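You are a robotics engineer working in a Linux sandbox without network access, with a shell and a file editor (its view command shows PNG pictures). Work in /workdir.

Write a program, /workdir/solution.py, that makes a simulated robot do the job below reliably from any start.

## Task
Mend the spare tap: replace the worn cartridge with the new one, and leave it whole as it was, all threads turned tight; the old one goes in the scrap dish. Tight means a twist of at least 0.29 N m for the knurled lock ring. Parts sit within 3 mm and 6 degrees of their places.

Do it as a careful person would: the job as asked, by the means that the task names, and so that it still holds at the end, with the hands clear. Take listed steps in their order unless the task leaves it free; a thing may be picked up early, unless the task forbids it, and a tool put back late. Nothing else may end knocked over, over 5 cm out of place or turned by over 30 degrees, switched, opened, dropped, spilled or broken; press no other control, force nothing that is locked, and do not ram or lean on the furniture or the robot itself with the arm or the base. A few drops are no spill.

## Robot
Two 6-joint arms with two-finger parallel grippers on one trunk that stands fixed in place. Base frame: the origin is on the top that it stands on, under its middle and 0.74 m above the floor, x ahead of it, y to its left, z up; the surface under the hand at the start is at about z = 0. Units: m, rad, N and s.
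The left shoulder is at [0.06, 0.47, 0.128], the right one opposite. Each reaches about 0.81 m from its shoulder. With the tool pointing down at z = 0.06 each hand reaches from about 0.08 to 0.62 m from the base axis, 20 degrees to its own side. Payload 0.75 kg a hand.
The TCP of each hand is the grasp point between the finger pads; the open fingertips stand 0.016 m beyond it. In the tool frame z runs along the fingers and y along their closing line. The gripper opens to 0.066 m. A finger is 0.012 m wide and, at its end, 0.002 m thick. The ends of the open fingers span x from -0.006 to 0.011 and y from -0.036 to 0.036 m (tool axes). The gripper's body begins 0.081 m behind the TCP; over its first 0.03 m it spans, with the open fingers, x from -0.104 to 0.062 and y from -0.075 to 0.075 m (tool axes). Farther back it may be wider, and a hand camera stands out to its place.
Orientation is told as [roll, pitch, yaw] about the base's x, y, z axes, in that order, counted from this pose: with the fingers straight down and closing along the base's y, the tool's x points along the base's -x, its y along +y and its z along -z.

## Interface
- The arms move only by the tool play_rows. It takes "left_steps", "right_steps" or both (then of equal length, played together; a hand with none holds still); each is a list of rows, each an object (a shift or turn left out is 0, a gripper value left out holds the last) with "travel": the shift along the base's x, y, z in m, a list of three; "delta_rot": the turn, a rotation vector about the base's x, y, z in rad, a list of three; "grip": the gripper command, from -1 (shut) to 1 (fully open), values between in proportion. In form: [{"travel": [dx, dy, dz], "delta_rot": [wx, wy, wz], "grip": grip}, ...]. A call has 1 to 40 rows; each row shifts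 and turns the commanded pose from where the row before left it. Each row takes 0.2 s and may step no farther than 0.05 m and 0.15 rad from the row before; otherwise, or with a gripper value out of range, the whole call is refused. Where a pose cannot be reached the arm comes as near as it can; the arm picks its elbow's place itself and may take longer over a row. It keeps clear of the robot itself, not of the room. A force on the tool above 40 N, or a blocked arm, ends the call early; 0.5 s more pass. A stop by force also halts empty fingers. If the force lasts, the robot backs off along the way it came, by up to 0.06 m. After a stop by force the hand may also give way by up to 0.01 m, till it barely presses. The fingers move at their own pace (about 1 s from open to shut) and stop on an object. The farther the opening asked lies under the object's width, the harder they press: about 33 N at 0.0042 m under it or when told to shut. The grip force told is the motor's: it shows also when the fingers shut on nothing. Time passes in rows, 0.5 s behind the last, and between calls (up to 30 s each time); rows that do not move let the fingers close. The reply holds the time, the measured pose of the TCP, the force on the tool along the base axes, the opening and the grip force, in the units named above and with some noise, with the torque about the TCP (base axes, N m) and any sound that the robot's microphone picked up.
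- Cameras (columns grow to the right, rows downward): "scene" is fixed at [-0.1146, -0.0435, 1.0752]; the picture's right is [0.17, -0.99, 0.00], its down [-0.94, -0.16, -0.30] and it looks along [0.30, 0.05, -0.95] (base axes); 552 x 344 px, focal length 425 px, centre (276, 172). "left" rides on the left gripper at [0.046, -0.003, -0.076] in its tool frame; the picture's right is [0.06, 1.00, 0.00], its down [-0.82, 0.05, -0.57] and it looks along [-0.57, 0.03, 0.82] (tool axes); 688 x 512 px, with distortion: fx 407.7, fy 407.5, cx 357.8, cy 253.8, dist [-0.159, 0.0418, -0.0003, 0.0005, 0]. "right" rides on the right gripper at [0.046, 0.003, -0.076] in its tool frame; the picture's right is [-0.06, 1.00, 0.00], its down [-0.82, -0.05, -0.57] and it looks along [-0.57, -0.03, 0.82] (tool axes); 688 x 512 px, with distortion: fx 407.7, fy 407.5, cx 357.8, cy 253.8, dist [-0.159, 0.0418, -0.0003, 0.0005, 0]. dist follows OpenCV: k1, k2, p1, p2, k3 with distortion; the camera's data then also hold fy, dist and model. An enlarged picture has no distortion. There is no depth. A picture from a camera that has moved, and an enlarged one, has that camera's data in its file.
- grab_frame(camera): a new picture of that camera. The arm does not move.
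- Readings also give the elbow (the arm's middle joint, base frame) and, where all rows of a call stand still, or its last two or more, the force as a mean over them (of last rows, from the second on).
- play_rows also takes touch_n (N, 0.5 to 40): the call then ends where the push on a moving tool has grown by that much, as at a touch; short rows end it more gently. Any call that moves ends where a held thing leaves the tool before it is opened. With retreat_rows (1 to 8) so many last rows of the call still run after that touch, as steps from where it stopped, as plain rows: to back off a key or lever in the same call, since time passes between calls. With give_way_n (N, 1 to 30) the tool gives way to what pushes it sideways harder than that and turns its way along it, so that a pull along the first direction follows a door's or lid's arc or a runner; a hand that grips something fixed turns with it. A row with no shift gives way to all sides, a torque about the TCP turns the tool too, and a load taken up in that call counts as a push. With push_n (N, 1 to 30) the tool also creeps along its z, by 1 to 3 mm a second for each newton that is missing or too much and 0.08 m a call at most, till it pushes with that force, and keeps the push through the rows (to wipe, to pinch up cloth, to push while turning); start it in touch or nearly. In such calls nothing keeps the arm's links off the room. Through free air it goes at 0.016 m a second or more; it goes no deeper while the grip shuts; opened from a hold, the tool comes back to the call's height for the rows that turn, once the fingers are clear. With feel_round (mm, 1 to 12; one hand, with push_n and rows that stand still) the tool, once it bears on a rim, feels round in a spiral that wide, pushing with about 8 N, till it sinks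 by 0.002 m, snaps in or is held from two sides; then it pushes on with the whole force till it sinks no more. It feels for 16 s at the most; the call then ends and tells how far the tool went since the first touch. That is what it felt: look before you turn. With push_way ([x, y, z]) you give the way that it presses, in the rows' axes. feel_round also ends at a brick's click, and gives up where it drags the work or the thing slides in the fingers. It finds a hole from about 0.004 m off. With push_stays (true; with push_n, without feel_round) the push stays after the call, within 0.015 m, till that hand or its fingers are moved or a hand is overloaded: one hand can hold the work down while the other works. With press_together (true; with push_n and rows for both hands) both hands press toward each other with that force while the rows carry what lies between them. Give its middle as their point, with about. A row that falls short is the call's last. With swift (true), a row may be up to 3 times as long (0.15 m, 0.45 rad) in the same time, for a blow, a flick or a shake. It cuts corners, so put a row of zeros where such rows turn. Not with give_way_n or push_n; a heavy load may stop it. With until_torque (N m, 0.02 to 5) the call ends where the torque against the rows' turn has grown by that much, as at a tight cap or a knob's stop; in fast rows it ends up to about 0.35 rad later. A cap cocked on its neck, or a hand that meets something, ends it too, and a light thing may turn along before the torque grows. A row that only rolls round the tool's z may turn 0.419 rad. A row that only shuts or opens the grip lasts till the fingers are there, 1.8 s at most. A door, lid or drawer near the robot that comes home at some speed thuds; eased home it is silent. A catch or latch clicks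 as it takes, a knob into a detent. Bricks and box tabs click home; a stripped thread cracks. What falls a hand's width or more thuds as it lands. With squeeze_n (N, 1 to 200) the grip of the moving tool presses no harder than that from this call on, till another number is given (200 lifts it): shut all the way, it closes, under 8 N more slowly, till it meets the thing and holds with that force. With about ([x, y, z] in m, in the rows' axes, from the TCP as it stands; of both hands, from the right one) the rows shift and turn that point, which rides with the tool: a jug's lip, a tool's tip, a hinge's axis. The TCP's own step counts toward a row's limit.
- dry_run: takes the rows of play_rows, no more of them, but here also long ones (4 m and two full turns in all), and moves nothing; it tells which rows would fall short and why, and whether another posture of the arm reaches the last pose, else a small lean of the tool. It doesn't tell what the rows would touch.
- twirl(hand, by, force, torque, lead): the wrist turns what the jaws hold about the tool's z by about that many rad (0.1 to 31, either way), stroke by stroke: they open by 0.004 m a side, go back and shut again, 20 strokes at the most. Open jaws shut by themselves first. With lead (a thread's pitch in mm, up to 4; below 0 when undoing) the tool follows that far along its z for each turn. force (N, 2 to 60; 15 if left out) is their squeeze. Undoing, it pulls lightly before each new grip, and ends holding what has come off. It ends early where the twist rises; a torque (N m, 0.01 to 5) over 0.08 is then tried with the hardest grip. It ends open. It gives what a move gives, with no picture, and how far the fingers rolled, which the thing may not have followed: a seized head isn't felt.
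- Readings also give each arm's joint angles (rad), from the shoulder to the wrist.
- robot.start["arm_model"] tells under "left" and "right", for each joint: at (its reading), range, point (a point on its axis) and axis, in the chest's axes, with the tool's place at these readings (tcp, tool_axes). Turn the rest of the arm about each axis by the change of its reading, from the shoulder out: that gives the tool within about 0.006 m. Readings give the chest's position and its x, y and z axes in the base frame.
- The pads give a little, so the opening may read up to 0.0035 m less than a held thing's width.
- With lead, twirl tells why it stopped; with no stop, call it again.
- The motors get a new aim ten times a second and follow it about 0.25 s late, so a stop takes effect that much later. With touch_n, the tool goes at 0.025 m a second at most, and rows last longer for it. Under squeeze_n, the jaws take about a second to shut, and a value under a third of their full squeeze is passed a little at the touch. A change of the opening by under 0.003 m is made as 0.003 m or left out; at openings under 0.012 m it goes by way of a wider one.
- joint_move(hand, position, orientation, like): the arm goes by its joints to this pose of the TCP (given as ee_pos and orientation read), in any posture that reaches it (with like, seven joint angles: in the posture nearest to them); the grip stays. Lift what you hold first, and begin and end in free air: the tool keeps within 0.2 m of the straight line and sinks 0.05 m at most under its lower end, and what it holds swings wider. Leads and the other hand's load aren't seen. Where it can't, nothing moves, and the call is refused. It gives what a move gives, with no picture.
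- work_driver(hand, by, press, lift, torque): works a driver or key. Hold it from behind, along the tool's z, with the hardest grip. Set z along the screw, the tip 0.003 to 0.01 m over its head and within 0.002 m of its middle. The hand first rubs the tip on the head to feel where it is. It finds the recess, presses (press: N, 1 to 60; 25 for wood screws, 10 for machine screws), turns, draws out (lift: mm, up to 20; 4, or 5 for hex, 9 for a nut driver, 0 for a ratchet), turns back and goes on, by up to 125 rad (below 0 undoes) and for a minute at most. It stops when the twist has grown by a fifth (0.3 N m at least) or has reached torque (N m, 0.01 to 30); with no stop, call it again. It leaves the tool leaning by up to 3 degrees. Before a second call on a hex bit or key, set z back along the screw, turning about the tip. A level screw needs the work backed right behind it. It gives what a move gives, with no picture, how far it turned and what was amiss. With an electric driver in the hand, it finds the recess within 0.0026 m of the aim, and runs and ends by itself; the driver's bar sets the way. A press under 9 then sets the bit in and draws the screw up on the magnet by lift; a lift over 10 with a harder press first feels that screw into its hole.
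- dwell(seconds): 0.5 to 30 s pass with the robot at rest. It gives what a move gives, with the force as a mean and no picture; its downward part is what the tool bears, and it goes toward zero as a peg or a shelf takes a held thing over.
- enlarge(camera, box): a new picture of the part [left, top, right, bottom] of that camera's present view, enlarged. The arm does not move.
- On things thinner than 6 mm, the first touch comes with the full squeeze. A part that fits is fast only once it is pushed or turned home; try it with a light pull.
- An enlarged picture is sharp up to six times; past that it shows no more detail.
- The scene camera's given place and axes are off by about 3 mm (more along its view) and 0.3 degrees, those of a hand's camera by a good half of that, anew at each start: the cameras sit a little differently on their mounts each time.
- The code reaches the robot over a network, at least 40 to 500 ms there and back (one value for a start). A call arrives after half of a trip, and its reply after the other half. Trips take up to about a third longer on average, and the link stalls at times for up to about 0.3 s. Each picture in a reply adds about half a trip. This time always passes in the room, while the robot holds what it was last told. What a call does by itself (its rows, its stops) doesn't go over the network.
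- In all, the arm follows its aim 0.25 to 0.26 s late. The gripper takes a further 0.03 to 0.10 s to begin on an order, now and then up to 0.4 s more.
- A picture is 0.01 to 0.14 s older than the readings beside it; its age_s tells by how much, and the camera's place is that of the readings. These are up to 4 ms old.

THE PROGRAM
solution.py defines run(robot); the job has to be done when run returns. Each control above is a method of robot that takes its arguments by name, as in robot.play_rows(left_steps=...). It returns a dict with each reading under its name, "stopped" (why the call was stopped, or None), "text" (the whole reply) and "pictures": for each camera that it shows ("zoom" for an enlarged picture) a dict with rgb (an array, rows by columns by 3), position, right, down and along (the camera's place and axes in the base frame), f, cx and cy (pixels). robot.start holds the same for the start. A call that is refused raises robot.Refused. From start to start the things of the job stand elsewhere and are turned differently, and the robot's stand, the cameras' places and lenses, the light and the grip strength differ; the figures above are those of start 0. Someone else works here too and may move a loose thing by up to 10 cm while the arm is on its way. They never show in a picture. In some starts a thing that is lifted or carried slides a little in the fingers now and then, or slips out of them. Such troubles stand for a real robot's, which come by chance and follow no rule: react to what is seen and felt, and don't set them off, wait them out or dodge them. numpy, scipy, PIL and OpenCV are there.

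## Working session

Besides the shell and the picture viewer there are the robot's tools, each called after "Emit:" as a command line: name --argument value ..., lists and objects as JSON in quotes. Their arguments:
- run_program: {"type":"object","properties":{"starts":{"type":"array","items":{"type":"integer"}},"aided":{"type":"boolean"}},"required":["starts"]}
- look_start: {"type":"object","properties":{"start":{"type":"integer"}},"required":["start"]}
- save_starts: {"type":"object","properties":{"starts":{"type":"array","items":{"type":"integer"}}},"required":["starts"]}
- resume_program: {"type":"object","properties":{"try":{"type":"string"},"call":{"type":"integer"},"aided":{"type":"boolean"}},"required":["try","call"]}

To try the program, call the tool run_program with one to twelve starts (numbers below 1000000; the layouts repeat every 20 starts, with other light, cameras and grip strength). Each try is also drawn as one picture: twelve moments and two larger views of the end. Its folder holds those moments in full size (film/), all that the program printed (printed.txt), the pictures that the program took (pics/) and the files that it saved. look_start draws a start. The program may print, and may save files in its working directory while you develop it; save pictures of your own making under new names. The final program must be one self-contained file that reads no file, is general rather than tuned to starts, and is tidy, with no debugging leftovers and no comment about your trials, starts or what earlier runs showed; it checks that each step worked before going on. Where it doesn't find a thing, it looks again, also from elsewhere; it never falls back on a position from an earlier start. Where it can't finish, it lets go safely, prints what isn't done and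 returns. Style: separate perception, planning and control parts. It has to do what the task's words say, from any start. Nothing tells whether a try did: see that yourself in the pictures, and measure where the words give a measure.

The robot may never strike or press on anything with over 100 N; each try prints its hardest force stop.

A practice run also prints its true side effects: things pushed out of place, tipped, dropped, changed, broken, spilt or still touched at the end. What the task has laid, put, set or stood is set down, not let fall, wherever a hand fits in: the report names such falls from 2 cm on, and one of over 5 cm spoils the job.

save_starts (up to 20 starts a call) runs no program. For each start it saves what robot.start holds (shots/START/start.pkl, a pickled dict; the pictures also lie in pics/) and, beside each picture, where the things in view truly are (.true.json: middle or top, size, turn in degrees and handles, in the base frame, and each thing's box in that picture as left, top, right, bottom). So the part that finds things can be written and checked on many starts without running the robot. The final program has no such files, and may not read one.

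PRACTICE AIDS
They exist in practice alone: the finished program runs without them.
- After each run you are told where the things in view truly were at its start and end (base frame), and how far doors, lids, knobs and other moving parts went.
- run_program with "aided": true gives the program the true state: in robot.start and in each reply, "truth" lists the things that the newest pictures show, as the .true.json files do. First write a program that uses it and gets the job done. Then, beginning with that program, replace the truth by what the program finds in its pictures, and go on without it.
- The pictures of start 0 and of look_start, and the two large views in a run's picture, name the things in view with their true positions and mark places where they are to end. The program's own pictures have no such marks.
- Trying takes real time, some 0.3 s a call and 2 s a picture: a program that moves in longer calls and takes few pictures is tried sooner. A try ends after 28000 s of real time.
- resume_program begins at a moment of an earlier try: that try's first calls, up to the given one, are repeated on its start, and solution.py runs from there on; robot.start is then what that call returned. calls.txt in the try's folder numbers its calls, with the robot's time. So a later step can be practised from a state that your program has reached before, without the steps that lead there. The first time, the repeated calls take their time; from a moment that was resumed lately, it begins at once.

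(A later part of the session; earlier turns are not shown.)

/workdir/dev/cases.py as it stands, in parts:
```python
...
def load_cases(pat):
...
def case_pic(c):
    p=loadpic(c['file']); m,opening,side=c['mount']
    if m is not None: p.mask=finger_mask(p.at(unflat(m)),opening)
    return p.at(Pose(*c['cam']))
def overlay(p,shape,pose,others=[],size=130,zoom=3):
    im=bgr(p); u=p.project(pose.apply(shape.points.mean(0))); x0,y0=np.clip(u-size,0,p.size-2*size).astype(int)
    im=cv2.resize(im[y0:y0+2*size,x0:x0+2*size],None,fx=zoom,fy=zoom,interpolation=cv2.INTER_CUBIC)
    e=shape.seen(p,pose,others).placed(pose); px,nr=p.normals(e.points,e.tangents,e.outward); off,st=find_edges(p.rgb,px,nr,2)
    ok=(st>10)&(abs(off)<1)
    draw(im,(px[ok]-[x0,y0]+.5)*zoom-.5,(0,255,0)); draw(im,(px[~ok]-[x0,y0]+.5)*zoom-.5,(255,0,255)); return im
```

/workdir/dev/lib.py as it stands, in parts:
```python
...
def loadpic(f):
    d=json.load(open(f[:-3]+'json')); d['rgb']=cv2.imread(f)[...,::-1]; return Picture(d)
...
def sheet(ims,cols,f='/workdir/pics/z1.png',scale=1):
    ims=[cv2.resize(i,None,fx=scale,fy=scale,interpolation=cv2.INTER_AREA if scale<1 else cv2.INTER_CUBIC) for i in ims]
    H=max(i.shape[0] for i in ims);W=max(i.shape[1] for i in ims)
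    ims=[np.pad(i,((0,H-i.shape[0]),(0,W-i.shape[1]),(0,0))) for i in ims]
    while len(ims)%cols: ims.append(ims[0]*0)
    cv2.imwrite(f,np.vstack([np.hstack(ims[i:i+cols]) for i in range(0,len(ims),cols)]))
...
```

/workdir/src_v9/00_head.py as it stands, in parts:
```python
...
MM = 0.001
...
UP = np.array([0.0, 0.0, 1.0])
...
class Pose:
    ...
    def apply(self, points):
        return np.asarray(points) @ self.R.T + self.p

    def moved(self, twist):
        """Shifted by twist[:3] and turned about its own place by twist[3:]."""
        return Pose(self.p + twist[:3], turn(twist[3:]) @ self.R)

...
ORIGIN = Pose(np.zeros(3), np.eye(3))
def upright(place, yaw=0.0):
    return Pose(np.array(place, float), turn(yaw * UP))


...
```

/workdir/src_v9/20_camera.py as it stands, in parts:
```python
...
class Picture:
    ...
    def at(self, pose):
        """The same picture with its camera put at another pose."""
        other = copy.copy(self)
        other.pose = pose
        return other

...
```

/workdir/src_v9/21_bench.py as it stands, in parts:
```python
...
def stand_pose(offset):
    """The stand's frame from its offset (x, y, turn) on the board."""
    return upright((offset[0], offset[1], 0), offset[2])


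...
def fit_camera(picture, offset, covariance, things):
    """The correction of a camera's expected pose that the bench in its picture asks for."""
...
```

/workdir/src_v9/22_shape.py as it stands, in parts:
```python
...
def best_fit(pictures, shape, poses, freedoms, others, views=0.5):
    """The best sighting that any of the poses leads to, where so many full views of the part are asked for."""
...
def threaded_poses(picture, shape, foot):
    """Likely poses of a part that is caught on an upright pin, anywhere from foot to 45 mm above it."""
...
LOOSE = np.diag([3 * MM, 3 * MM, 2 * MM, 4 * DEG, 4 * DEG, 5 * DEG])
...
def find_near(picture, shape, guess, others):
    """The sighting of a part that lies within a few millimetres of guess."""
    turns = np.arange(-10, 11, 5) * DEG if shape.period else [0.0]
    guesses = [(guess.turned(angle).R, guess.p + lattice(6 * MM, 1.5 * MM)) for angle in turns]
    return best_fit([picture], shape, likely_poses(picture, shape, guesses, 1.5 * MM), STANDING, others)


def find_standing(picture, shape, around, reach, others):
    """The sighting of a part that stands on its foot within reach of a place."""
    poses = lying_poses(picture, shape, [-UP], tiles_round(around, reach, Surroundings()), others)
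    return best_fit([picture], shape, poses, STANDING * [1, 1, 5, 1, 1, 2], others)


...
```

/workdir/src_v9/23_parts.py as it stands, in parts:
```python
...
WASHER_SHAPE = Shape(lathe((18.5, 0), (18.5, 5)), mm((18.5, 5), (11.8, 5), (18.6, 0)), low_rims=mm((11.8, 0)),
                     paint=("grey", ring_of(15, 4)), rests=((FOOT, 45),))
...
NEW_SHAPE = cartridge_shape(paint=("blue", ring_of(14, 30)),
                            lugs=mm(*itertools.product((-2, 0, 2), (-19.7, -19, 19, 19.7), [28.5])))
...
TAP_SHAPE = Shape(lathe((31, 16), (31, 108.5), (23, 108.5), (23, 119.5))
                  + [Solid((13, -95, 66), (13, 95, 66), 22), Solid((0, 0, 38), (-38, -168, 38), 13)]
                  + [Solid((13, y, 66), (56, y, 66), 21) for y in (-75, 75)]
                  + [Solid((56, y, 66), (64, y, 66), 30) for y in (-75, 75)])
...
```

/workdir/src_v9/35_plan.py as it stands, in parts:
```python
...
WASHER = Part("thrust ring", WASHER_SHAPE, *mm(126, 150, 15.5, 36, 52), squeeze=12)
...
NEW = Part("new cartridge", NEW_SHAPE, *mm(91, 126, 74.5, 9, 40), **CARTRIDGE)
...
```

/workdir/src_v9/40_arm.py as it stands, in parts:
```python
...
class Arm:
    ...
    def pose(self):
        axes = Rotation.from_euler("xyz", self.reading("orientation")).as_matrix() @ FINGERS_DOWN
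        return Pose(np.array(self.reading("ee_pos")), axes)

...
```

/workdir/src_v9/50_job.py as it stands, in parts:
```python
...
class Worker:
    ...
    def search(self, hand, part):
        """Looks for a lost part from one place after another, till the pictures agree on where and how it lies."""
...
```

```bash
cd /workdir && cat src/30_calib.py; cat dev/cases.py dev/seq.py | head -120; sed -n 155,180p runs/055_start806/calls.txt | tr '\n' ';'
```

```text
# =============================================================================
# Perception: where the hands truly are
# =============================================================================

class Calibration:
    """Where a tool truly is in the bench frame, from its joint readings.

    A Kalman filter over joint offsets, joint flex, the bench's place, the tool's
    offset and the stand's place on the board; each picture of the bench updates it.
    """
    FLEX, BENCH, TOOL, STAND = slice(6, 9), slice(9, 15), slice(15, 18), slice(18, 21)
    SPREAD = np.r_[[0.035] * 6, [0.03] * 3, [0.008] * 3, [0.006] * 3, [0.001] * 3, 0.002, 0.002, 0.01]
    WANDER = np.r_[[0.006] * 3, [0.012] * 3]    # of the bench's place, per metre of travel
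    JITTER = np.r_[[0.0003] * 3, [0.001] * 3]
    CREEP = np.array([0.0004, 0.0004, 0.001])

    def __init__(self, chain, bench):
        self.chain, self.to_bench = chain, bench.inverse()
        self.state = np.zeros(len(self.SPREAD))
        self.covariance = np.diag(self.SPREAD ** 2)
        self.seen_from = None

    @property
    def stand(self):
        return stand_pose(self.state[self.STAND])

    def true_pose(self, q, state=None):
        state = self.state if state is None else state
        upper, fore = levers(q)
        shoulder, elbow, wrist = state[self.FLEX] * [upper + fore - 0.4, fore - 0.25, upper - 0.1]
        pose = self.to_bench @ self.chain.forward(q + state[:6] + [0, shoulder, elbow, 0, wrist, 0])[0]
        return pose.shifted(pose.R @ state[self.TOOL]).moved(state[self.BENCH])

    def joints_for(self, goal, q):
        """The joint readings near q at which the tool truly is at goal, or None.

        Where the first joint would swing too far, the tool leans a little instead.
        """
        weights = np.array([1, 1, 1, 0.005, 0.005, 0.005])
        for _ in range(40):
            error = self.true_pose(q).twist_to(goal)
            jacobian = np.kron(np.eye(2), self.to_bench.R) @ self.chain.forward(q)[1]
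            step = np.linalg.solve(jacobian.T @ jacobian + 1e-7 * np.eye(6), jacobian.T @ error)
            room = SWING_LIMIT - 0.002 - q[0]
            if step[0] > room:
                rest = weights * (error - room * jacobian[:, 0])
                step = np.r_[room, np.linalg.lstsq(weights[:, None] * jacobian[:, 1:], rest, rcond=None)[0]]
            q = q + step / max(1.0, abs(step).max() / 0.3)
            if abs(step).max() < 1e-4:
                inside = (q > self.chain.limits[:, 0] + 0.03) & (q < self.chain.limits[:, 1] - 0.03)
                return q if inside.all() and np.linalg.norm(error[3:]) < 0.3 else None
        return None

    def expect(self, q, mount, doubt):
        """The camera's expected pose, the Jacobian of a camera fit by the state, and the state's covariance."""
        camera = self.true_pose(q) @ mount
        steps = np.eye(len(self.state))
        jacobian = np.array([camera.twist_to(self.true_pose(q, self.state + 1e-5 * s) @ mount) for s in steps]).T / 1e-5
        way = 0.0 if self.seen_from is None else np.linalg.norm(camera.p - self.seen_from)
        covariance = self.covariance.copy()
        covariance[self.BENCH, self.BENCH] += np.diag((self.WANDER * min(way, 0.15)) ** 2 + (doubt * self.JITTER) ** 2)
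        covariance[self.STAND, self.STAND] += np.diag((doubt * self.CREEP) ** 2)
        return camera, np.vstack([jacobian, steps[self.STAND]]), covariance

    def update(self, picture, q, mount, things):
        """Fits the picture to the bench and learns from it; tells whether it fitted.

        A picture that does not fit is tried again on the notion that board or stand were pushed.
        """
        for doubt, least in ((1, 0.55), (20, 0.65)):
            camera, jacobian, covariance = self.expect(q, mount, doubt)
            spread = jacobian @ covariance @ jacobian.T
            fit = fit_camera(picture.at(camera), self.state[self.STAND], spread, things)
            if fit.inliers >= 25 and fit.share >= least:
                break
        else:
            return False
        gain = covariance @ jacobian.T @ np.linalg.inv(spread)
        after = np.linalg.inv(np.linalg.inv(spread) + fit.information)
        self.covariance = covariance - gain @ (spread - after) @ gain.T
        self.state = self.state + gain @ fit.change
        left = (self.true_pose(q) @ mount).twist_to(camera.moved(fit.change[:6]))
        self.state[self.BENCH] += np.linalg.solve(jacobian[:6, self.BENCH], left)
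        self.seen_from = camera.p
        return True


exec(open('/workdir/dev/lib.py').read())
PARTS={p.name:p for p in (HANDLE,DOME,LIMIT,LOCK,WASHER,WORN,NEW,DISH)}
def unflat(a):
    if isinstance(a,tuple) and len(a) and isinstance(a[0],str) and a[0]=='sur': return Surroundings(*a[1:])
    if isinstance(a,tuple) and len(a) and isinstance(a[0],str): return Pose(a[1],a[2]) if a[0]=='pose' else TAP_SHAPE if a[1]=='tap' else PARTS[a[1]].shape
    if isinstance(a,list):
        return tuple(unflat(x) for x in a) if len(a)==2 and isinstance(a[0],tuple) and a[0][0]=='shape' else [unflat(x) for x in a]
    return a
def truth_pose(name,t,origin):
    if t is None: return None
    c=np.array(t['centre'])-origin; yaw=np.radians(t['yaw']+90)
    if name=='handle': return upright([c[0]+0.033*np.cos(yaw),c[1]+0.033*np.sin(yaw),c[2]-0.0158],yaw)
    return upright([c[0],c[1],c[2]-t['size'][2]/2],yaw)
def load_cases(pat):
    for d in sorted(glob.glob('/workdir/runs/'+pat+'*')):
        if not os.path.exists(d+'/cases.pkl'): continue
        log=pickle.load(open(d+'/log.pkl','rb')); grabs=[n for n,name,*_ in log if name=='grab_frame']
        files=[f for f in sorted(glob.glob(d+'/pics/*.png')) if not os.path.basename(f).startswith('000')]
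        files=files[len(files)-len(grabs):]
        for c in pickle.load(open(d+'/cases.pkl','rb')):
            if c['n'] not in grabs: continue
            c['file']=files[grabs.index(c['n'])]; c['run']=os.path.basename(d); yield c
def case_pic(c):
    p=loadpic(c['file']); m,opening,side=c['mount']
    if m is not None: p.mask=finger_mask(p.at(unflat(m)),opening)
    return p.at(Pose(*c['cam']))
def overlay(p,shape,pose,others=[],size=130,zoom=3):
    im=bgr(p); u=p.project(pose.apply(shape.points.mean(0))); x0,y0=np.clip(u-size,0,p.size-2*size).astype(int)
    im=cv2.resize(im[y0:y0+2*size,x0:x0+2*size],None,fx=zoom,fy=zoom,interpolation=cv2.INTER_CUBIC)
    e=shape.seen(p,pose,others).placed(pose); px,nr=p.normals(e.points,e.tangents,e.outward); off,st=find_edges(p.rgb,px,nr,2)
    ok=(st>10)&(abs(off)<1)
    draw(im,(px[ok]-[x0,y0]+.5)*zoom-.5,(0,255,0)); draw(im,(px[~ok]-[x0,y0]+.5)*zoom-.5,(255,0,255)); return im
exec(open('/workdir/dev/cases.py').read())
def sequences(*pats):
    for pat in pats:
        cur=[]
        for c in load_cases(pat):
            if cur and (c['kind']!='find_fallen' or c['run']!=cur[-1]['run'] or c['part']!=cur[-1]['part'] or c['n']-cur[-1]['n']>5): yield cur; cur=[]
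            if c['kind']=='find_fallen': cur.append(c)
        if cur: yield cur
def true_of(seq):
    ts=[c for c in seq if c['truth']]
    return (np.array(ts[-1]['truth']['centre'])-ts[-1]['origin'],ts[-1]['truth']['tilt']) if ts else (None,None)
def centre(shape,pose): return pose.apply((shape.points.min(0)+shape.points.max(0))/2)
155 367.7 s play_rows;156 372.0 s play_rows;157 374.8 s play_rows;158 376.9 s play_rows;159 382.8 s play_rows;160 385.4 s play_rows;161 387.3 s play_rows;162 389.4 s play_rows;163 392.9 s play_rows;164 393.2 s grab_frame;165 399.0 s play_rows;166 399.1 s grab_frame;167 402.7 s play_rows;168 404.4 s play_rows;169 406.4 s play_rows;170 409.5 s play_rows;171 414.4 s play_rows;172 414.6 s grab_frame;173 417.9 s play_rows;174 419.6 s play_rows;175 421.4 s play_rows;176 423.1 s play_rows;177 425.4 s play_rows;178 427.5 s play_rows;179 431.2 s play_rows;180 431.6 s grab_frame;
```

```bash
cd /workdir && cat src/21_bench.py | sed -n 60,220p; grep -n "def fit_mount" -A22 src/20_camera.py; cat runs/055_start806/pics/200_left.json
```

```text
    outline = stand_edges(stand.inverse().apply(picture.pose.p)).placed(stand)
    return [unhidden(edges, picture, stand, things) for edges in (board_edges(), outline)]


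def edge_score(picture, slopes, edges):
    """How well edges agree with the picture's gradient."""
    pixels, normals = picture.normals(edges.points, edges.tangents, edges.outward)
    rise = (sample(slopes, pixels) * normals).sum(-1)
    return (np.tanh(rise) * picture.shows(pixels)).sum(-1)


def slopes_of(image, blur):
    """Gradient of the smoothed log image, scaled so that a clear edge gives about 1."""
    smooth = cv2.GaussianBlur(np.log(image + 10), (0, 0), blur)
    return np.dstack(np.gradient(smooth)[::-1]) * blur * 6


@dataclass
class CameraFit:
    """A change of the camera's pose (six numbers) and of the stand's offset (three)."""
    change: np.ndarray
    information: np.ndarray
    inliers: int
    share: float


def refine_camera(picture, offset, change, covariance, things, reaches):
    """Moves the camera and the stand till the bench's edges and dots fit."""
    prior = np.linalg.inv(covariance)
    for reach in reaches:
        view, stand = picture.at(picture.pose.moved(change[:6])), stand_pose(offset + change[6:])
        groups = visible_bench(view, stand, things)
        expected = sum(map(len, groups))
        if expected < 12:
            return CameraFit(change, np.zeros((9, 9)), 0, 0.0)
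        matches = [edges.match(view, picture.tone(tone), reach, 8) for edges, tone in zip(groups, BENCH_TONES)]
        found, pixels, normals = (np.concatenate(parts) for parts in zip(*matches))
        points, on_stand = Edges.join(groups).points[found], (np.arange(expected) >= len(groups[0]))[found]
        for colour, spot in BODY_DOTS.items():
            point = stand.apply(spot)
            if (dot := view.dot_near(colour, point, reach)) is not None and view.shows(view.project(point), 10):
                points, pixels = np.vstack([points, point, point]), np.vstack([pixels, dot, dot])
                normals, on_stand = np.vstack([normals, 2 * np.eye(2)]), np.r_[on_stand, True, True]

        def residual(x):
            moved = np.where(on_stand[:, None], (stand_pose(offset + x[6:]) @ stand.inverse()).apply(points), points)
            return ((picture.at(picture.pose.moved(x[:6])).project(moved) - pixels) * normals).sum(1)

        change, information = robust_fit(residual, change, prior, reach / 4)
    inliers = int((abs(residual(change)) < 0.8).sum())
    return CameraFit(change, information, inliers, inliers / expected)


def fit_camera(picture, offset, covariance, things):
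    """The correction of a camera's expected pose that the bench in its picture asks for."""
    best = refine_camera(picture, offset, np.zeros(9), covariance, things, (8, 4, 3, 2))
    if np.sqrt(np.trace(covariance[3:6, 3:6])) < 0.015 and best.share > 0.75:
        return best
    changes = np.random.default_rng(0).multivariate_normal(np.zeros(9), covariance, 2000)
    views, scores = [picture.at(picture.pose.moved(change[:6])) for change in changes], 0
    outlines = board_edges(), stand_edges(picture.pose.p).placed(stand_pose(offset))
    for edges, tone in zip(outlines, BENCH_TONES):
        slopes = slopes_of(picture.tone(tone), 5)
        edges = edges[~covered(edges.points, picture.pose.p, things)][::2]
        scores += np.array([edge_score(view, slopes, edges) for view in views])
    fits = [refine_camera(picture, offset, changes[i], covariance, things, (16, 8, 4, 3, 2))
            for i in np.argsort(-scores)[:8]]
    return max([best] + fits, key=lambda f: f.inliers - 0.5 * f.change @ np.linalg.solve(covariance, f.change))


def bench_guesses(picture):
    """Poses of the bench in the robot's frame at which its outline suits a picture, the best first."""
    cell, half = 5 * MM, 72
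    xs, ys = np.arange(-0.35, 0.95, cell), np.arange(-0.8, 0.8, cell)
    pixels = picture.project(np.stack(np.meshgrid(xs, ys, [BOARD_TOP], indexing="ij"), -1)[:, :, 0])
    slopes = slopes_of(sample(picture.rgb[..., 0].copy(), pixels), 1.3)[..., ::-1]
    size = np.linalg.norm(slopes, axis=2, keepdims=True)
    slopes = (slopes * np.tanh(size) / (size + 1e-6) * picture.shows(pixels, 2)[..., None]).astype(np.float32)
    outline = Edges.join([board_edges()] + 2 * [stand_edges(np.zeros(3))])
    outline = outline[outline.points[:, 2] <= PLATE_TOP]
    peaks = []
    for yaw in np.radians(np.arange(-180, 180, 1.5)):
        edges = outline.placed(upright(np.zeros(3), yaw))
        stamp = np.zeros((2 * half + 1, 2 * half + 1, 2), np.float32)
        np.add.at(stamp, tuple((np.round(edges.points[:, :2] / cell).astype(int) + half).T), edges.outward[:, :2])
        scores = cv2.matchTemplate(slopes, stamp, cv2.TM_CCORR)
        for _ in range(4):
            _, score, _, (j, i) = cv2.minMaxLoc(scores)
            peaks.append((score, upright([xs[i + half], ys[j + half], 0], yaw)))
            cv2.circle(scores, (j, i), 5, 0, -1)
    guesses = []
    for _, bench in sorted(peaks, key=lambda peak: -peak[0]):
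        if all(np.linalg.norm(bench.p - g.p) > 20 * MM or abs(wrap(bench.yaw - g.yaw)) > 5 * DEG for g in guesses):
            guesses.append(bench)
            yield bench


def find_bench(picture):
    """The bench frame in the robot's frame, from a picture of the scene camera, or None."""
    covariance = np.diag([0.03] * 6 + [0.002, 0.002, 0.005]) ** 2
    best, score = None, 35
    for bench in itertools.islice(bench_guesses(picture), 40):
        view = picture.at(bench.inverse() @ picture.pose)
        fit = refine_camera(view, np.zeros(3), np.zeros(9), covariance, [(TAP_SHAPE, ORIGIN)], (8, 5, 3, 2, 2))
        found = picture.pose @ view.pose.moved(fit.change[:6]).inverse()
        if fit.inliers * fit.share ** 2 > score and found.tilt < 8 * DEG:
            best, score = upright(found.p * [1, 1, 0], found.yaw), fit.inliers * fit.share ** 2
    return best


def find_leaflet(pictures):
    """The surroundings with the leaflet, and a margin, where its light outline shows from both ends of the board."""
    ends = np.outer((1, -1), (0, LEAFLET_Y, 0))
    sides = [Edges.line(end, end + LEAFLET_TOP / 2, -end, 15) for end in ends]
    outline = Edges.join([Edges.line(*ends, (1, 0, 0), 30), *sides])
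    places, yaws = mm(*itertools.product(range(100, 150, 3), range(-120, 121, 4), [0])), np.arange(-7, 8) * DEG
    guesses = [outline.placed(upright(np.zeros(3), yaw)) for yaw in yaws]
    guesses, scores = [replace(edges, points=edges.points + places[:, None]) for edges in guesses], 0
    for picture in pictures:
        slopes = slopes_of(picture.tone("light"), 4)
        scores += np.array([edge_score(picture, slopes, edges) for edges in guesses])
    i, j = np.unravel_index(scores.argmax(), scores.shape)
    if scores[i, j] < 0.4 * len(outline) * max(len(pictures), 4):
        return Surroundings()
    return Surroundings(places[j, 0] - 5 * MM, places[j, 1], yaws[i], LEAFLET_Y + 6 * MM)


def finger_edges(opening):
    lines = []
    for side in (1, -1):
        mirror, shift = np.array([1, side, 1]), np.array([0, side * (opening - FULL_OPENING) / 2, 0])
        for start, end, outward in FINGER_EDGES:
            lines.append(Edges.line(start * mirror + shift, end * mirror + shift, outward * mirror, 14)[1:-1])
    return Edges.join(lines)


def fit_mount(picture, opening):
    """The camera's true pose on the tool, from the fingertips; picture.pose is the stated one."""
    image, edges, shift = picture.rgb[..., 0].copy(), finger_edges(opening), np.zeros(3)
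    for reach in (20, 12, 6, 3, 3):
        found, pixels, normals = edges.match(picture.at(picture.pose.shifted(shift)), image, reach, 12)

        def residual(x):
            return ((picture.at(picture.pose.shifted(x)).project(edges.points[found]) - pixels) * normals).sum(1)

        shift, information = robust_fit(residual, shift, np.eye(3) / (3 * MM) ** 2, reach / 4)
    good = (abs(residual(shift)) < 0.7).sum() > 0.6 * len(edges)
    return picture.pose.shifted(shift) if good and np.linalg.eigvalsh(information)[0] > (0.3 * MM) ** -2 else None


def finger_mask(picture, opening):
    """The pixels that the fingers leave free; picture.pose is the camera's pose on the tool."""
    fingers = np.zeros(picture.mask.shape, np.uint8)
    for side in (1, -1):
        for corners in FINGER_HULLS:
            corners = (corners + [0, (opening - FULL_OPENING) / 2, 0]) * [1, side, 1]
            pixels = np.clip(picture.project(corners), -3000, 3000)
            cv2.fillConvexPoly(fingers, cv2.convexHull(pixels.astype(np.int32)), 1)
    return cv2.dilate(fingers, np.ones((9, 9), np.uint8)) == 0


{"position": [0.2189, 0.077, 0.2657], "right": [0.9936, 0.1075, -0.0346], "down": [0.106, -0.7837, 0.612], "along": [0.0386, -0.6117, -0.7902], "f": 407.7, "cx": 357.8, "cy": 253.8, "fy": 407.5, "dist": [-0.159, 0.0418, -0.0003, 0.0005, 0], "model": "radial", "age_s": 0.023}
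```

```bash
cd /workdir && grep -h "near thrust ring" runs/0[45][0-9]_*/notes.txt | awk '{print}' | grep -E "\[ *-?[0-9.]+ +-?[0-9.]+ +12[0-9]\.[0-9]* *\]" | awk '{print $4}' | sort -n | tr '\n' ' '; echo; for p in "lock ring" "heat limit ring" "cover dome" "handle" "new cartridge" "worn cartridge"; do echo "== $p"; grep -h "near $p" runs/0[45][0-9]_*/notes.txt | python3 -c "
import sys,re
v=[]
for l in sys.stdin:
    m=re.search(r'(\d\.\d\d) \d+ \[ *(-?[\d.]+) +(-?[\d.]+) +(-?[\d.]+) *\]',l)
    if m and float(m[4])>60: v.append(float(m[1]))
import numpy as np
print(len(v),np.sort(v)[:25],np.percentile(v,[5,25,50,75]))
"; done
```

```text
0.36 0.44 0.44 0.47 0.47 0.58 0.61 0.61 0.63 0.64 0.64 0.64 0.64 0.65 0.65 0.65 0.65 0.65 0.66 0.66 0.66 0.66 0.66 0.66 0.66 0.66 0.66 0.66 0.67 0.67 0.67 0.67 0.67 0.67 0.67 0.67 0.67 0.67 0.68 0.68 0.68 0.68 0.68 0.69 0.69 0.69 0.70 0.70 0.70 0.70 0.70 0.70 0.70 0.70 0.70 0.70 0.71 0.71 0.71 0.71 0.71 0.71 0.71 0.71 0.71 0.71 0.71 0.72 0.72 0.72 0.72 0.72 0.72 0.72 0.72 0.73 0.73 0.73 0.73 0.73 0.73 0.73 0.73 0.73 0.73 0.74 0.74 0.74 0.74 0.74 0.74 0.74 0.74 0.74 0.74 0.74 0.75 0.75 0.75 0.75 0.75 0.75 0.75 0.76 0.76 0.76 0.76 0.76 0.76 0.76 0.76 0.76 0.76 0.76 0.76 0.76 0.76 0.76 0.77 0.77 0.77 0.77 0.77 0.77 0.78 0.78 0.78 0.78 0.78 0.78 0.78 0.78 0.78 0.78 0.79 0.79 0.79 0.79 0.79 0.79 0.79 0.79 0.79 0.80 0.80 0.80 0.80 0.81 0.82 0.82 0.82 0.83 0.83 
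== lock ring
222 [0.69 0.72 0.77 0.77 0.79 0.79 0.79 0.8  0.8  0.8  0.81 0.81 0.81 0.81
 0.81 0.81 0.82 0.82 0.82 0.82 0.82 0.82 0.82 0.82 0.82] [0.81  0.84  0.865 0.88 ]
== heat limit ring
150 [0.42 0.52 0.52 0.53 0.56 0.57 0.58 0.58 0.58 0.59 0.59 0.6  0.6  0.6
 0.6  0.6  0.6  0.6  0.6  0.61 0.61 0.61 0.61 0.61 0.61] [0.58 0.63 0.67 0.7 ]
== cover dome
212 [0.55 0.55 0.55 0.55 0.56 0.57 0.57 0.59 0.59 0.6  0.61 0.61 0.62 0.62
 0.62 0.62 0.63 0.63 0.63 0.65 0.65 0.65 0.65 0.66 0.67] [0.61   0.7975 0.9    0.91  ]
== handle
208 [0.61 0.62 0.62 0.65 0.65 0.65 0.65 0.66 0.67 0.68 0.68 0.68 0.68 0.69
 0.69 0.7  0.7  0.7  0.71 0.72 0.72 0.72 0.72 0.72 0.72] [0.68 0.78 0.8  0.84]
== new cartridge
74 [0.48 0.55 0.59 0.63 0.64 0.65 0.66 0.69 0.69 0.69 0.71 0.71 0.71 0.71
 0.71 0.72 0.72 0.72 0.72 0.73 0.73 0.73 0.73 0.73 0.73] [0.6365 0.7225 0.765  0.81  ]
== worn cartridge
80 [0.66 0.66 0.68 0.68 0.69 0.7  0.7  0.71 0.71 0.72 0.72 0.72 0.72 0.72
 0.72 0.73 0.73 0.73 0.73 0.73 0.73 0.73 0.74 0.74 0.74] [0.6895 0.73   0.75   0.8   ]
```

```bash
cd /workdir && cat > dev/w1.py <<'EOF'
exec(open('/workdir/dev/cases.py').read())
# reference camera pose and mask from an aided run's thrust ring check
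ref=[c for c in load_cases('054_start710') if c['kind']=='find_near' and c['part']=='thrust ring']
c=ref[-1]; print({k:(v if k not in('args',) else None) for k,v in c.items()}.keys()); print(c['cam'][0], c['file'])
refpic=case_pic(c)
def fitted(f,things):
    p=loadpic(f); p.mask=refpic.mask
    cov=np.diag([0.004]*3+[0.02]*3+[0.002,0.002,0.01])**2
    v=p.at(refpic.pose); fit=fit_camera(v,np.zeros(3),cov,things)
    return p.at(refpic.pose.moved(fit.change[:6])), stand_pose(fit.change[6:]), fit
if __name__=='__main__':
  for f in ['/workdir/runs/055_start806/pics/200_left.png','/workdir/runs/055_start807/pics/192_left.png','/workdir/runs/055_start803/pics/199_left.png']:
    things=[(TAP_SHAPE,ORIGIN),(NEW_SHAPE,upright(NEW.seat*UP)),(WASHER_SHAPE,upright(WASHER.seat*UP))]
    p,stand,fit=fitted(f,things); others=[(TAP_SHAPE,stand),(NEW_SHAPE,stand@upright(NEW.seat*UP))]
    s=find_near(p,WASHER_SHAPE,stand@upright(WASHER.seat*UP),others); print(f[-30:],fit.share,fit.inliers,stand.p*1e3,'near',s.share,s.views,s.pose.p*1e3)
    e=find_standing(p,WASHER_SHAPE,p.pose.apply(150*MM*UP),200*MM,others); print('  standing',e.share,e.views,e.pose and e.pose.p*1e3)
    t0=time.time(); t=best_fit([p],WASHER_SHAPE,threaded_poses(p,WASHER_SHAPE,stand.apply(WASHER.seat*UP)),LOOSE,others); print('  threaded',t.share,t.views,t.pose.p*1e3,np.degrees(t.pose.tilt),time.time()-t0)
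    if '806' in f: sheet([overlay(p,WASHER_SHAPE,s.pose,others,90),overlay(p,WASHER_SHAPE,t.pose,others,90)],2)
EOF
OMP_NUM_THREADS=1 python3 dev/w1.py
```

```text
dict_keys(['n', 'kind', 'part', 'cam', 'mount', 'args', 'found', 'share', 'views', 'truth', 'origin', 'file', 'run'])
[-0.    0.05  0.27] /workdir/runs/054_start710/pics/194_left.png
055_start806/pics/200_left.png 0.8951612903225806 111 [-0.05  0.05  0.  ] near 0.5 0.819672131147541 [ -0.59   2.03 125.94]
  standing 0.26744186046511625 0.6825396825396826 [-42.67 -90.21  15.7 ]
  threaded 0.5 0.9508196721311475 [ -0.39   3.81 141.46] 9.046237713005915 0.1548769474029541
055_start807/pics/192_left.png 0.8870967741935484 110 [-0.26  0.37  0.  ] near 0.7722772277227723 0.8211382113821138 [ -0.1   -0.13 126.4 ]
  standing 0.25396825396825395 1.0 [-227.13  -46.67   -0.55]
  threaded 0.8217821782178217 0.8211382113821138 [ -0.12   0.08 127.33] 0.8355378488324905 0.1415872573852539
055_start803/pics/199_left.png 0.88 110 [-0.06  0.15  0.  ] near 0.6868686868686869 0.8048780487804879 [  0.38  -0.38 126.07]
  standing 0.26804123711340205 0.7698412698412699 [-232.19  -22.87    0.4 ]
  threaded 0.79 0.819672131147541 [  0.38  -0.12 126.97] 2.345979114414645 0.1414015293121338
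```

```bash
cd /workdir && grep -H "near thrust ring 0\.[0-5]" runs/0[2-5][0-9]_*/notes.txt | cut -c1-170; echo; grep -H "near heat limit ring 0\.[0-4]" runs/0[3-5][0-9]_*/notes.txt | cut -c1-170; echo;  grep -H "near cover dome 0\.[0-4]" runs/0[3-5][0-9]_*/notes.txt | cut -c1-170; sed -n 1,200p dev/harness.py | cut -c1-220
```

```text
runs/037_start5/notes.txt:    near thrust ring 0.00 0 [ -1.8  -5.5 126. ] err [-1.8 -5.5  0.5] (yaw 1)
runs/040_start21/notes.txt:    near thrust ring 0.57 100 [ 45.1 285.2  18.1] err [ 0.1  0.2 -0.4] (yaw -0)
runs/049_start621/notes.txt:    near thrust ring 0.53 97 [ 38.8 234.2  19.4] err [ 0.8 -1.8 -1.1] (yaw -4) truetilt 41
runs/049_start631/notes.txt:    near thrust ring 0.58 100 [ 24.3 148.3   8.6] err [ 0.3 -0.7 -0.9] (yaw -0)
runs/052_start641/notes.txt:    near thrust ring 0.58 83 [ -0.1  -1.5 126.1] err [-0.1 -1.5  0.6] (yaw -0)
runs/052_start641/notes.txt:    near thrust ring 0.44 82 [ -1.    0.1 126. ] err [  0.    1.1 -14.5] (yaw 7) truetilt 31
runs/052_start642/notes.txt:    near thrust ring 0.02 70 [  50.7 -206.8   20.2] 
runs/052_start642/notes.txt:    near thrust ring 0.00 0 [-14.  -99.7  29.4] 
runs/052_start642/notes.txt:    near thrust ring 0.29 66 [  35.3 -184.1   27.8] err [  -7.7 -404.1    0.3] (yaw -1)
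runs/052_start642/notes.txt:    near thrust ring 0.19 98 [  5.8 120.6  22.1] 
runs/052_start642/notes.txt:    near thrust ring 0.43 50 [-78.1 170.3  24.1] err [-121.1  -49.7   -3.4] (yaw -1)
runs/052_start642/notes.txt:    near thrust ring 0.46 48 [-80.  170.   24.1] err [-123.   -50.    -3.4] (yaw -1)
runs/052_start651/notes.txt:    near thrust ring 0.47 82 [  0.    0.6 125.9] err [ -1.    2.6 -14.6] (yaw -2) truetilt 30
runs/054_start702/notes.txt:    near thrust ring 0.47 78 [ -0.2  -3.  126.1] err [-0.2 -2.  -4.4] (yaw -1)
runs/054_start717/notes.txt:    near thrust ring 0.36 79 [ -1.1   4.1 125.9] err [ -2.1   5.1 -18.6] (yaw 3) truetilt 21
runs/054_start717/notes.txt:    near thrust ring 0.44 76 [  1.7  -2.7 126.1] err [ 0.7 -0.7 -4.4] (yaw 1)

runs/038_start0/notes.txt:    near heat limit ring 0.00 0  TRUE [ 46.  213.   18.5] yaw -0.0  tilt 0
runs/038_start0/notes.txt:    near heat limit ring 0.00 0  TRUE [ 46.  213.   18.5] yaw -0.0  tilt 0
runs/038_start0/notes.txt:    near heat limit ring 0.00 0 [ 41.3 216.9  18.1] err [-4.7  3.9 -0.4] (yaw -0)
runs/038_start14/notes.txt:    near heat limit ring 0.00 0  TRUE [ 45.  214.   18.5] yaw -0.0  tilt 0
runs/038_start14/notes.txt:    near heat limit ring 0.00 0 [ 42.3 215.9  18.2] err [-2.7  1.9 -0.3] (yaw -0)
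runs/039_start1/notes.txt:    near heat limit ring 0.00 0  
runs/039_start11/notes.txt:    near heat limit ring 0.00 0  TRUE [ 47.  214.   18.5] yaw -0.0  tilt 0
runs/039_start11/notes.txt:    near heat limit ring 0.00 0  TRUE [ 47.  214.   18.5] yaw -0.0  tilt 0
runs/039_start11/notes.txt:    near heat limit ring 0.00 0  TRUE [ 47.  214.   18.5] yaw -0.0  tilt 0
runs/039_start40/notes.txt:    near heat limit ring 0.00 0  TRUE [ 46.  214.   18.5] yaw -0.0  tilt 0
runs/039_start40/notes.txt:    near heat limit ring 0.00 0  TRUE [ 46.  214.   18.5] yaw -0.0  tilt 0
runs/039_start40/notes.txt:    near heat limit ring 0.00 0  TRUE [ 46.  214.   18.5] yaw -0.0  tilt 0
runs/039_start44/notes.txt:    near heat limit ring 0.00 0  TRUE [ 46.  214.   18.5] yaw -0.0  tilt 0
runs/039_start44/notes.txt:    near heat limit ring 0.00 0  TRUE [ 46.  214.   18.5] yaw -0.0  tilt 0
runs/039_start44/notes.txt:    near heat limit ring 0.00 0  TRUE [ 46.  214.   18.5] yaw -0.0  tilt 0
runs/049_start624/notes.txt:    near heat limit ring 0.00 0 [12.1 77.3 19. ] err [-0.9  0.3  2.5] (yaw -2)
runs/049_start624/notes.txt:    near heat limit ring 0.00 0 [12.7 76.7 18.3] err [-0.3 -0.3  1.8] (yaw -2)
runs/049_start624/notes.txt:    near heat limit ring 0.00 0 [12.9 77.  18.3] err [-0.1  0.   1.8] (yaw -2)
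runs/049_start624/notes.txt:    near heat limit ring 0.00 0 [12.5 76.8 18.3] err [-0.5 -0.2  1.8] (yaw -2)
runs/049_start624/notes.txt:    near heat limit ring 0.00 0 [13.  76.8 18. ] err [-0.  -0.2  1.5] (yaw -2)
runs/049_start624/notes.txt:    near heat limit ring 0.00 0 [12.8 77.  18.3] err [-0.2 -0.   1.8] (yaw -2)
runs/049_start624/notes.txt:    near heat limit ring 0.00 0 [13.3 76.4 17.2] err [ 0.3 -0.6  0.7] (yaw -2)
runs/049_start624/notes.txt:    near heat limit ring 0.00 0 [13.1 77.1 18. ] err [0.1 0.1 1.5] (yaw -2)
runs/049_start624/notes.txt:    near heat limit ring 0.00 0 [13.2 76.9 17.9] err [ 0.2 -0.1  1.4] (yaw -2)
runs/049_start624/notes.txt:    near heat limit ring 0.00 0 [13.  76.8 17.9] err [-0.  -0.2  1.4] (yaw -2)
runs/049_start624/notes.txt:    near heat limit ring 0.00 0 [12.1 77.4 19. ] err [-0.9  0.4  2.5] (yaw -2)
runs/052_start641/notes.txt:    near heat limit ring 0.42 71 [ -0.5  -0.7 134.1] err [-0.5 -0.7  0.6] (yaw -0)
runs/052_start646/notes.txt:    near heat limit ring 0.00 0  TRUE [111.  205.    0.5] yaw -78.0  tilt 0

runs/031_start6/notes.txt:    near cover dome 0.09 16 [-40.1 233.4   9.1] err [-32.1 -16.6   0.1] (yaw -1)
runs/032_start19/notes.txt:    near cover dome 0.11 20 [-41.5 239.1   8.9] err [20.5 19.1 -0.1] (yaw 3)
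runs/035_start11/notes.txt:    near cover dome 0.13 25 [-40.2 241.2   9.1] err [24.8 11.2  0.1] (yaw -0)
runs/038_start0/notes.txt:    near cover dome 0.00 0  TRUE [-35. 235.   9.] yaw -0.0  tilt 0
runs/038_start0/notes.txt:    near cover dome 0.00 0  TRUE [-35. 235.   9.] yaw -0.0  tilt 0
runs/038_start0/notes.txt:    near cover dome 0.00 0  TRUE [-35. 235.   9.] yaw -0.0  tilt 0
runs/038_start14/notes.txt:    near cover dome 0.00 0  TRUE [-34. 234.   9.] yaw -0.0  tilt 0
runs/038_start14/notes.txt:    near cover dome 0.00 0  TRUE [-34. 234.   9.] yaw -0.0  tilt 0
runs/038_start14/notes.txt:    near cover dome 0.00 0  TRUE [-34. 234.   9.] yaw -0.0  tilt 0
runs/039_start1/notes.txt:    near cover dome 0.00 0  TRUE [-79. 303.   9.] yaw -0.0  tilt 0
runs/039_start1/notes.txt:    near cover dome 0.00 0  TRUE [-79. 303.   9.] yaw -0.0  tilt 0
runs/039_start11/notes.txt:    near cover dome 0.00 0  TRUE [-35. 234.   9.] yaw -0.0  tilt 0
runs/039_start11/notes.txt:    near cover dome 0.00 0  TRUE [-35. 234.   9.] yaw -0.0  tilt 0
runs/039_start11/notes.txt:    near cover dome 0.00 0  TRUE [-35. 234.   9.] yaw -0.0  tilt 0
runs/039_start40/notes.txt:    near cover dome 0.00 0  TRUE [-35. 235.   9.] yaw -0.0  tilt 0
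runs/039_start40/notes.txt:    near cover dome 0.00 0  TRUE [-35. 235.   9.] yaw -0.0  tilt 0
runs/039_start40/notes.txt:    near cover dome 0.00 0  TRUE [-35. 235.   9.] yaw -0.0  tilt 0
runs/039_start44/notes.txt:    near cover dome 0.00 0  TRUE [-35. 235.   9.] yaw -0.0  tilt 0
runs/039_start44/notes.txt:    near cover dome 0.00 0  TRUE [-35. 235.   9.] yaw -0.0  tilt 0
runs/039_start44/notes.txt:    near cover dome 0.00 0  TRUE [-35. 235.   9.] yaw -0.0  tilt 0
runs/049_start621/notes.txt:    Wnear cover dome 0.49 73 [-52.2 224.3   9.1] err [-3.2 -0.7  0.1] (yaw -51) truetilt 180
runs/049_start621/notes.txt:    near cover dome 0.47 100 [-48.3 224.3   8.8] err [ 0.7 -0.7 -0.2] (yaw -51) truetilt 180
runs/049_start622/notes.txt:    near cover dome 0.49 100 [-83.4 140.4  22.6] err [4.6 6.4 3.6] (yaw -41) truetilt 153
runs/049_start624/notes.txt:    near cover dome 0.18 97 [-58.5 217.2   9.1] err [-0.5  3.2  0.1] (yaw -144)
# ---- development only
import pickle, os, time
np.set_printoptions(precision=1,suppress=True,linewidth=200)
TN={'handle':'tap handle','cover dome':'cover dome','heat limit ring':'heat limit ring','lock ring':'knurled lock ring','thrust ring':'thrust ring','worn cartridge':'worn cartridge','new cartridge':'new cartridge','scrap
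S6=np.r_[[1000]*3,[57.3]*3]
class Spy:
    def __init__(s,robot,n0=0):
        s.robot=robot; s.start=robot.start; s.log=[]; s.n=n0; s.truth={}; s.fresh=set(); s.t=0
        s.take(robot.start)
    def take(s,r):
        if r.get('pictures'): s.fresh=set()
        for t in r.get('truth',[]):
            if 'size' in t and 'centre' in t:
                o=s.truth.get(t['name']); s.truth[t['name']]=t; s.fresh.add(t['name'])
                if o and t['name'] in('tap stand','tap parts board','scrap dish','tap leaflet','washing basket') and (np.linalg.norm(np.subtract(o['centre'],t['centre']))>0.0015 or o['yaw']!=t['yaw']): print('  MOVED',s.
    def __getattr__(s,name):
        f=getattr(s.robot,name)
        if name=='Refused': return f
        def g(**kw):
            r=f(**kw); s.n+=1; s.t=r.get('t',s.t)
            d={k:v for k,v in r.items() if k!='pictures'}
            d['pictures']={c:{k:v for k,v in p.items() if k!='rgb'} for c,p in r.get('pictures',{}).items()}
            s.log.append((s.n,name,kw,d)); s.take(r)
            if r.get('stopped'): print('  !',s.n,r['stopped'][:150])
            if r.get('heard'): print('  ~',s.n,r['heard'])
            for k in r:
                if 'short' in k or 'reach' in k or 'leant' in k: print('  SHORT',s.n,k,str(r[k])[:200])
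            return r
        return g
def P(pose): return f"{pose.p*1000} yaw {np.degrees(pose.yaw):.1f} tilt {np.degrees(pose.R[:2,2])}"
def show(h,tag=''):
    a=h.arm; print('   ',SPY.n,tag,P(h.pose),'F',np.round(a.reading('wrist_force')),'T',a.twist,'w %.1f'%(a.opening*1000),a.reading('finger_force'))
def truth_of(part):
    t=SPY.truth.get(TN[part.name])
    if t is None or t['name'] not in SPY.fresh: return None,0
    c=np.array(t['centre'])-TRUE0; yaw=np.radians(t['yaw']+90)
    if part is HANDLE: return upright([c[0]+0.033*np.cos(yaw),c[1]+0.033*np.sin(yaw),c[2]-0.0158],yaw),t['tilt']
    return upright([c[0],c[1],c[2]-t['size'][2]/2],yaw),t['tilt']
def versus(part,pose):
    t,tilt=truth_of(part)
    if t is None: return ''
    if pose is None: return f'TRUE {P(t)[:-12]} tilt {tilt}'
    d=t.twist_to(pose)*S6
    return f"err {d[:3]}"+(f" {np.degrees(wrap(pose.yaw-t.yaw,part.shape.period)):.1f}" if part.shape.period else f" (yaw {np.degrees(t.yaw):.0f})")+(f' truetilt {tilt}' if tilt>1 else '')
def around(owner,name):
    def deco(fn):
        if owner is None: old=globals()[name]; globals()[name]=lambda *a,**k: fn(old,*a,**k)
        else: old=getattr(owner,name); setattr(owner,name,lambda *a,**k: fn(old,*a,**k))
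    return deco
BYSHAPE={p.shape:p for p in (HANDLE,DOME,LIMIT,LOCK,WASHER,WORN,NEW,DISH)}
LAST={}
@around(None,'fit_camera')
def _(f,*a):
    r=f(*a); LAST['fit']=r; return r
@around(Hand,'look')
def _(f,h,things):
    pre=h.pose; pic=f(h,things); r=LAST['fit']; d=pre.twist_to(h.pose)*S6; LAST['pic']=pic; LAST['mount']=(flat(h.mount),h.arm.opening,h.arm.side)
    print(f"  look {SPY.n} {h.arm.side[0]} at {np.round(h.pose.p*1000).astype(int)} {'' if h.fitted else 'NOFIT '}{r.inliers} {r.share:.2f} inn {d[:3]} st {h.calibration.state[18:]*[1000,1000,57]}"+('' if h.mount else ' 
def _finder(name):
    @around(None,name)
    def _(f,picture,shape,*a):
        t0=time.process_time(); s=f(picture,shape,*a); p=BYSHAPE[shape]; extra=''
        if name=='find_held' and s.pose is not None: extra=f" slide {a[1].twist_to(a[0].inverse()@s.pose)*S6}"
        import sys as _s; w=_s._getframe(2).f_code.co_name=='watch'
        if not(w and s.merit(0.8)<0.4): print(f"    {'W' if w else ''}{name[5:]} {p} {s.share:.2f} {s.views*100:.0f} {'' if s.pose is None else s.pose.p*1000} {versus(p,s.pose)}{extra}"+(f' {time.process_time()-t0:.0f}s'
        if HOOK: HOOK(name,picture,shape,a,s)
        if name=='find_fallen': picture=picture[-1]; a=a[1:]
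        CASES.append(dict(n=SPY.n,kind=name,part=p.name,cam=(picture.pose.p,picture.pose.R),mount=LAST.get('mount'),args=flat(a),found=flat(s.pose),share=s.share,views=s.views,truth=SPY.truth.get(TN[p.name]) if TN[p.name
        return s
HOOK=None; CASES=[]
@around(None,'find_leaflet')
def _(f,pics):
    r=f(pics); print(f'    leaflet {len(pics)} {r.x*1000:.0f} {r.y*1000:.0f} {np.degrees(r.yaw):.0f} {r.reach*1000:.0f}'); return r
@around(Job,'check_cartridge')
def _(f,j,ring):
    print('CHECK CARTRIDGE',ring,SPY.n); f(j,ring); print('CHECKED',SPY.n)
def flat(a):
    if isinstance(a,Pose): return ('pose',a.p,a.R)
    if isinstance(a,Shape): return ('shape',BYSHAPE[a].name if a in BYSHAPE else 'tap')
    if isinstance(a,Surroundings): return ('sur',a.x,a.y,a.yaw,a.reach)
    if isinstance(a,(list,tuple)): return [flat(x) for x in a]
    return a
for _n in ('find_near','find_standing','find_held','find_fallen'): _finder(_n)
@around(Hand,'lower')
def _(f,h,goal,*a):
    n=SPY.n; r=f(h,goal,*a); print(f"    lower {r<0.003} calls {n}-{SPY.n} miss {goal.twist_to(h.pose)*S6} F {np.round(h.arm.reading('wrist_force'))}"); return r
@around(Worker,'pull')
def _(f,w,h,forces):
    n=SPY.n; r=f(w,h,forces); print(f"    pull {r} x{SPY.n-n} w {h.arm.opening*1000:.1f} grip {h.arm.reading('finger_force')}"); return r
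@around(Arm,'roll')
def _(f,a,angle,*b,**k):
    q=a.q[5]; f(a,angle,*b,**k)
    if k.get('opening') is None: print(f" [{SPY.n}: {np.degrees(a.q[5]-q):.0f} T{a.twist} w{a.opening*1000:.1f}]",end='')
    else: print()
@around(Arm,'follow')
def _(f,a,path,**k):
    f(a,path,**k)
    if k.get('push') is not None and k['push'][2]<-10: print(f"    push {SPY.n} {k['push'][2]} F {np.round(a.reading('wrist_force'))} miss {(a.pose.p-a.chain.forward(path[-1])[0].p)*1000}")
def TP(t):
    d=-t.R[2]; return f"{np.round(t.p*1000).astype(int)} yaw {np.degrees(t.yaw):.0f} pitch {np.degrees(np.arctan2(d[0],d[2])):.0f} roll {np.degrees(np.arcsin(d[1])):.0f}"
@around(Worker,'pick')
def _(f,w,h,g):
    print(f"  {'ODD' if g.cost>=USUAL else ''}pick {SPY.n} {h.arm.side[0]} {g.part} w{g.width*1000:.0f} cost {g.cost:.0f} {TP(g.tool_for(w.places[g.part]))}"); f(w,h,g)
@around(Planner,'placing')
def _(f,pl,h,wanted):
    t0=time.process_time(); r=f(pl,h,wanted); odd=np.linalg.norm(r.p-wanted.p)>1e-6
    print(f"  {'ODD' if odd else ''}placing {SPY.n} {TP(h.grip.tool_for(r))} tilt {np.degrees(r.tilt):.0f} {time.process_time()-t0:.1f}s"); return r
class _Pk(pickle.Pickler):
    def persistent_id(s,o):
        if isinstance(o,Spy): return 'spy'
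        if isinstance(o,Part): return 'p:'+o.name
        if isinstance(o,type) and globals().get(o.__name__) is o and o.__module__==Pose.__module__: return 'c:'+o.__name__
class _Un(pickle.Unpickler):
    def persistent_load(s,i): return SPY if i=='spy' else globals()[i[2:]] if i[0]=='c' else {p.name:p for p in BYSHAPE.values()}[i[2:]]
def checkpoint(obj,name):
    obj.link.state['pictures']={}; obj=copy.copy(obj); obj.picture=None
    with open(f'cp_{name}.pkl','wb') as f: _Pk(f).dump((SPY.n,obj,TRUE0,SPY.truth))
def restore(path):
    global TRUE0
    SPY.n,obj,TRUE0,SPY.truth=_Un(open(path,'rb')).load()
    return obj
def do_steps(job,first=0,last=99):
    for i,(name,*step) in enumerate(job.steps()):
        if first<=i<last:
            if SAVE: checkpoint(job,i)
            print(f'== {i} {name} (call {SPY.n}, t {SPY.t:.0f})'); job.do(*step)
    print(f'== DONE (call {SPY.n}, t {SPY.t:.0f})')
    for k in TN.values():
        t=SPY.truth.get(k)
        if t: print('   end',k,(np.array(t['centre'])-TRUE0)*1000,t['yaw'],t['tilt'],np.array(t['foot_top_z'])*1000)
SAVE=True
def begin(robot):
    global SPY,TRUE0
    SPY=Spy(robot); TRUE0=np.zeros(3)
    if 'cover dome' in SPY.truth: TRUE0=np.array(SPY.truth['cover dome']['centre'])*[1,1,0]
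    elif 'tap handle' in SPY.truth: TRUE0=np.array(SPY.truth['tap handle']['centre'])*[1,1,0]+[0.033,0,0]
    return SPY
def run(robot):
    import sys,traceback; sys.stdout=open('notes.txt','w',buffering=1)
    begin(robot); pickle.dump({k:v for k,v in robot.start.items() if k!='pictures'},open('start.pkl','wb'))
    try: main(SPY)
    except Exception: print(traceback.format_exc())
    finally: pickle.dump(SPY.log,open('log.pkl','wb')); pickle.dump(CASES,open('cases.pkl','wb'))
```

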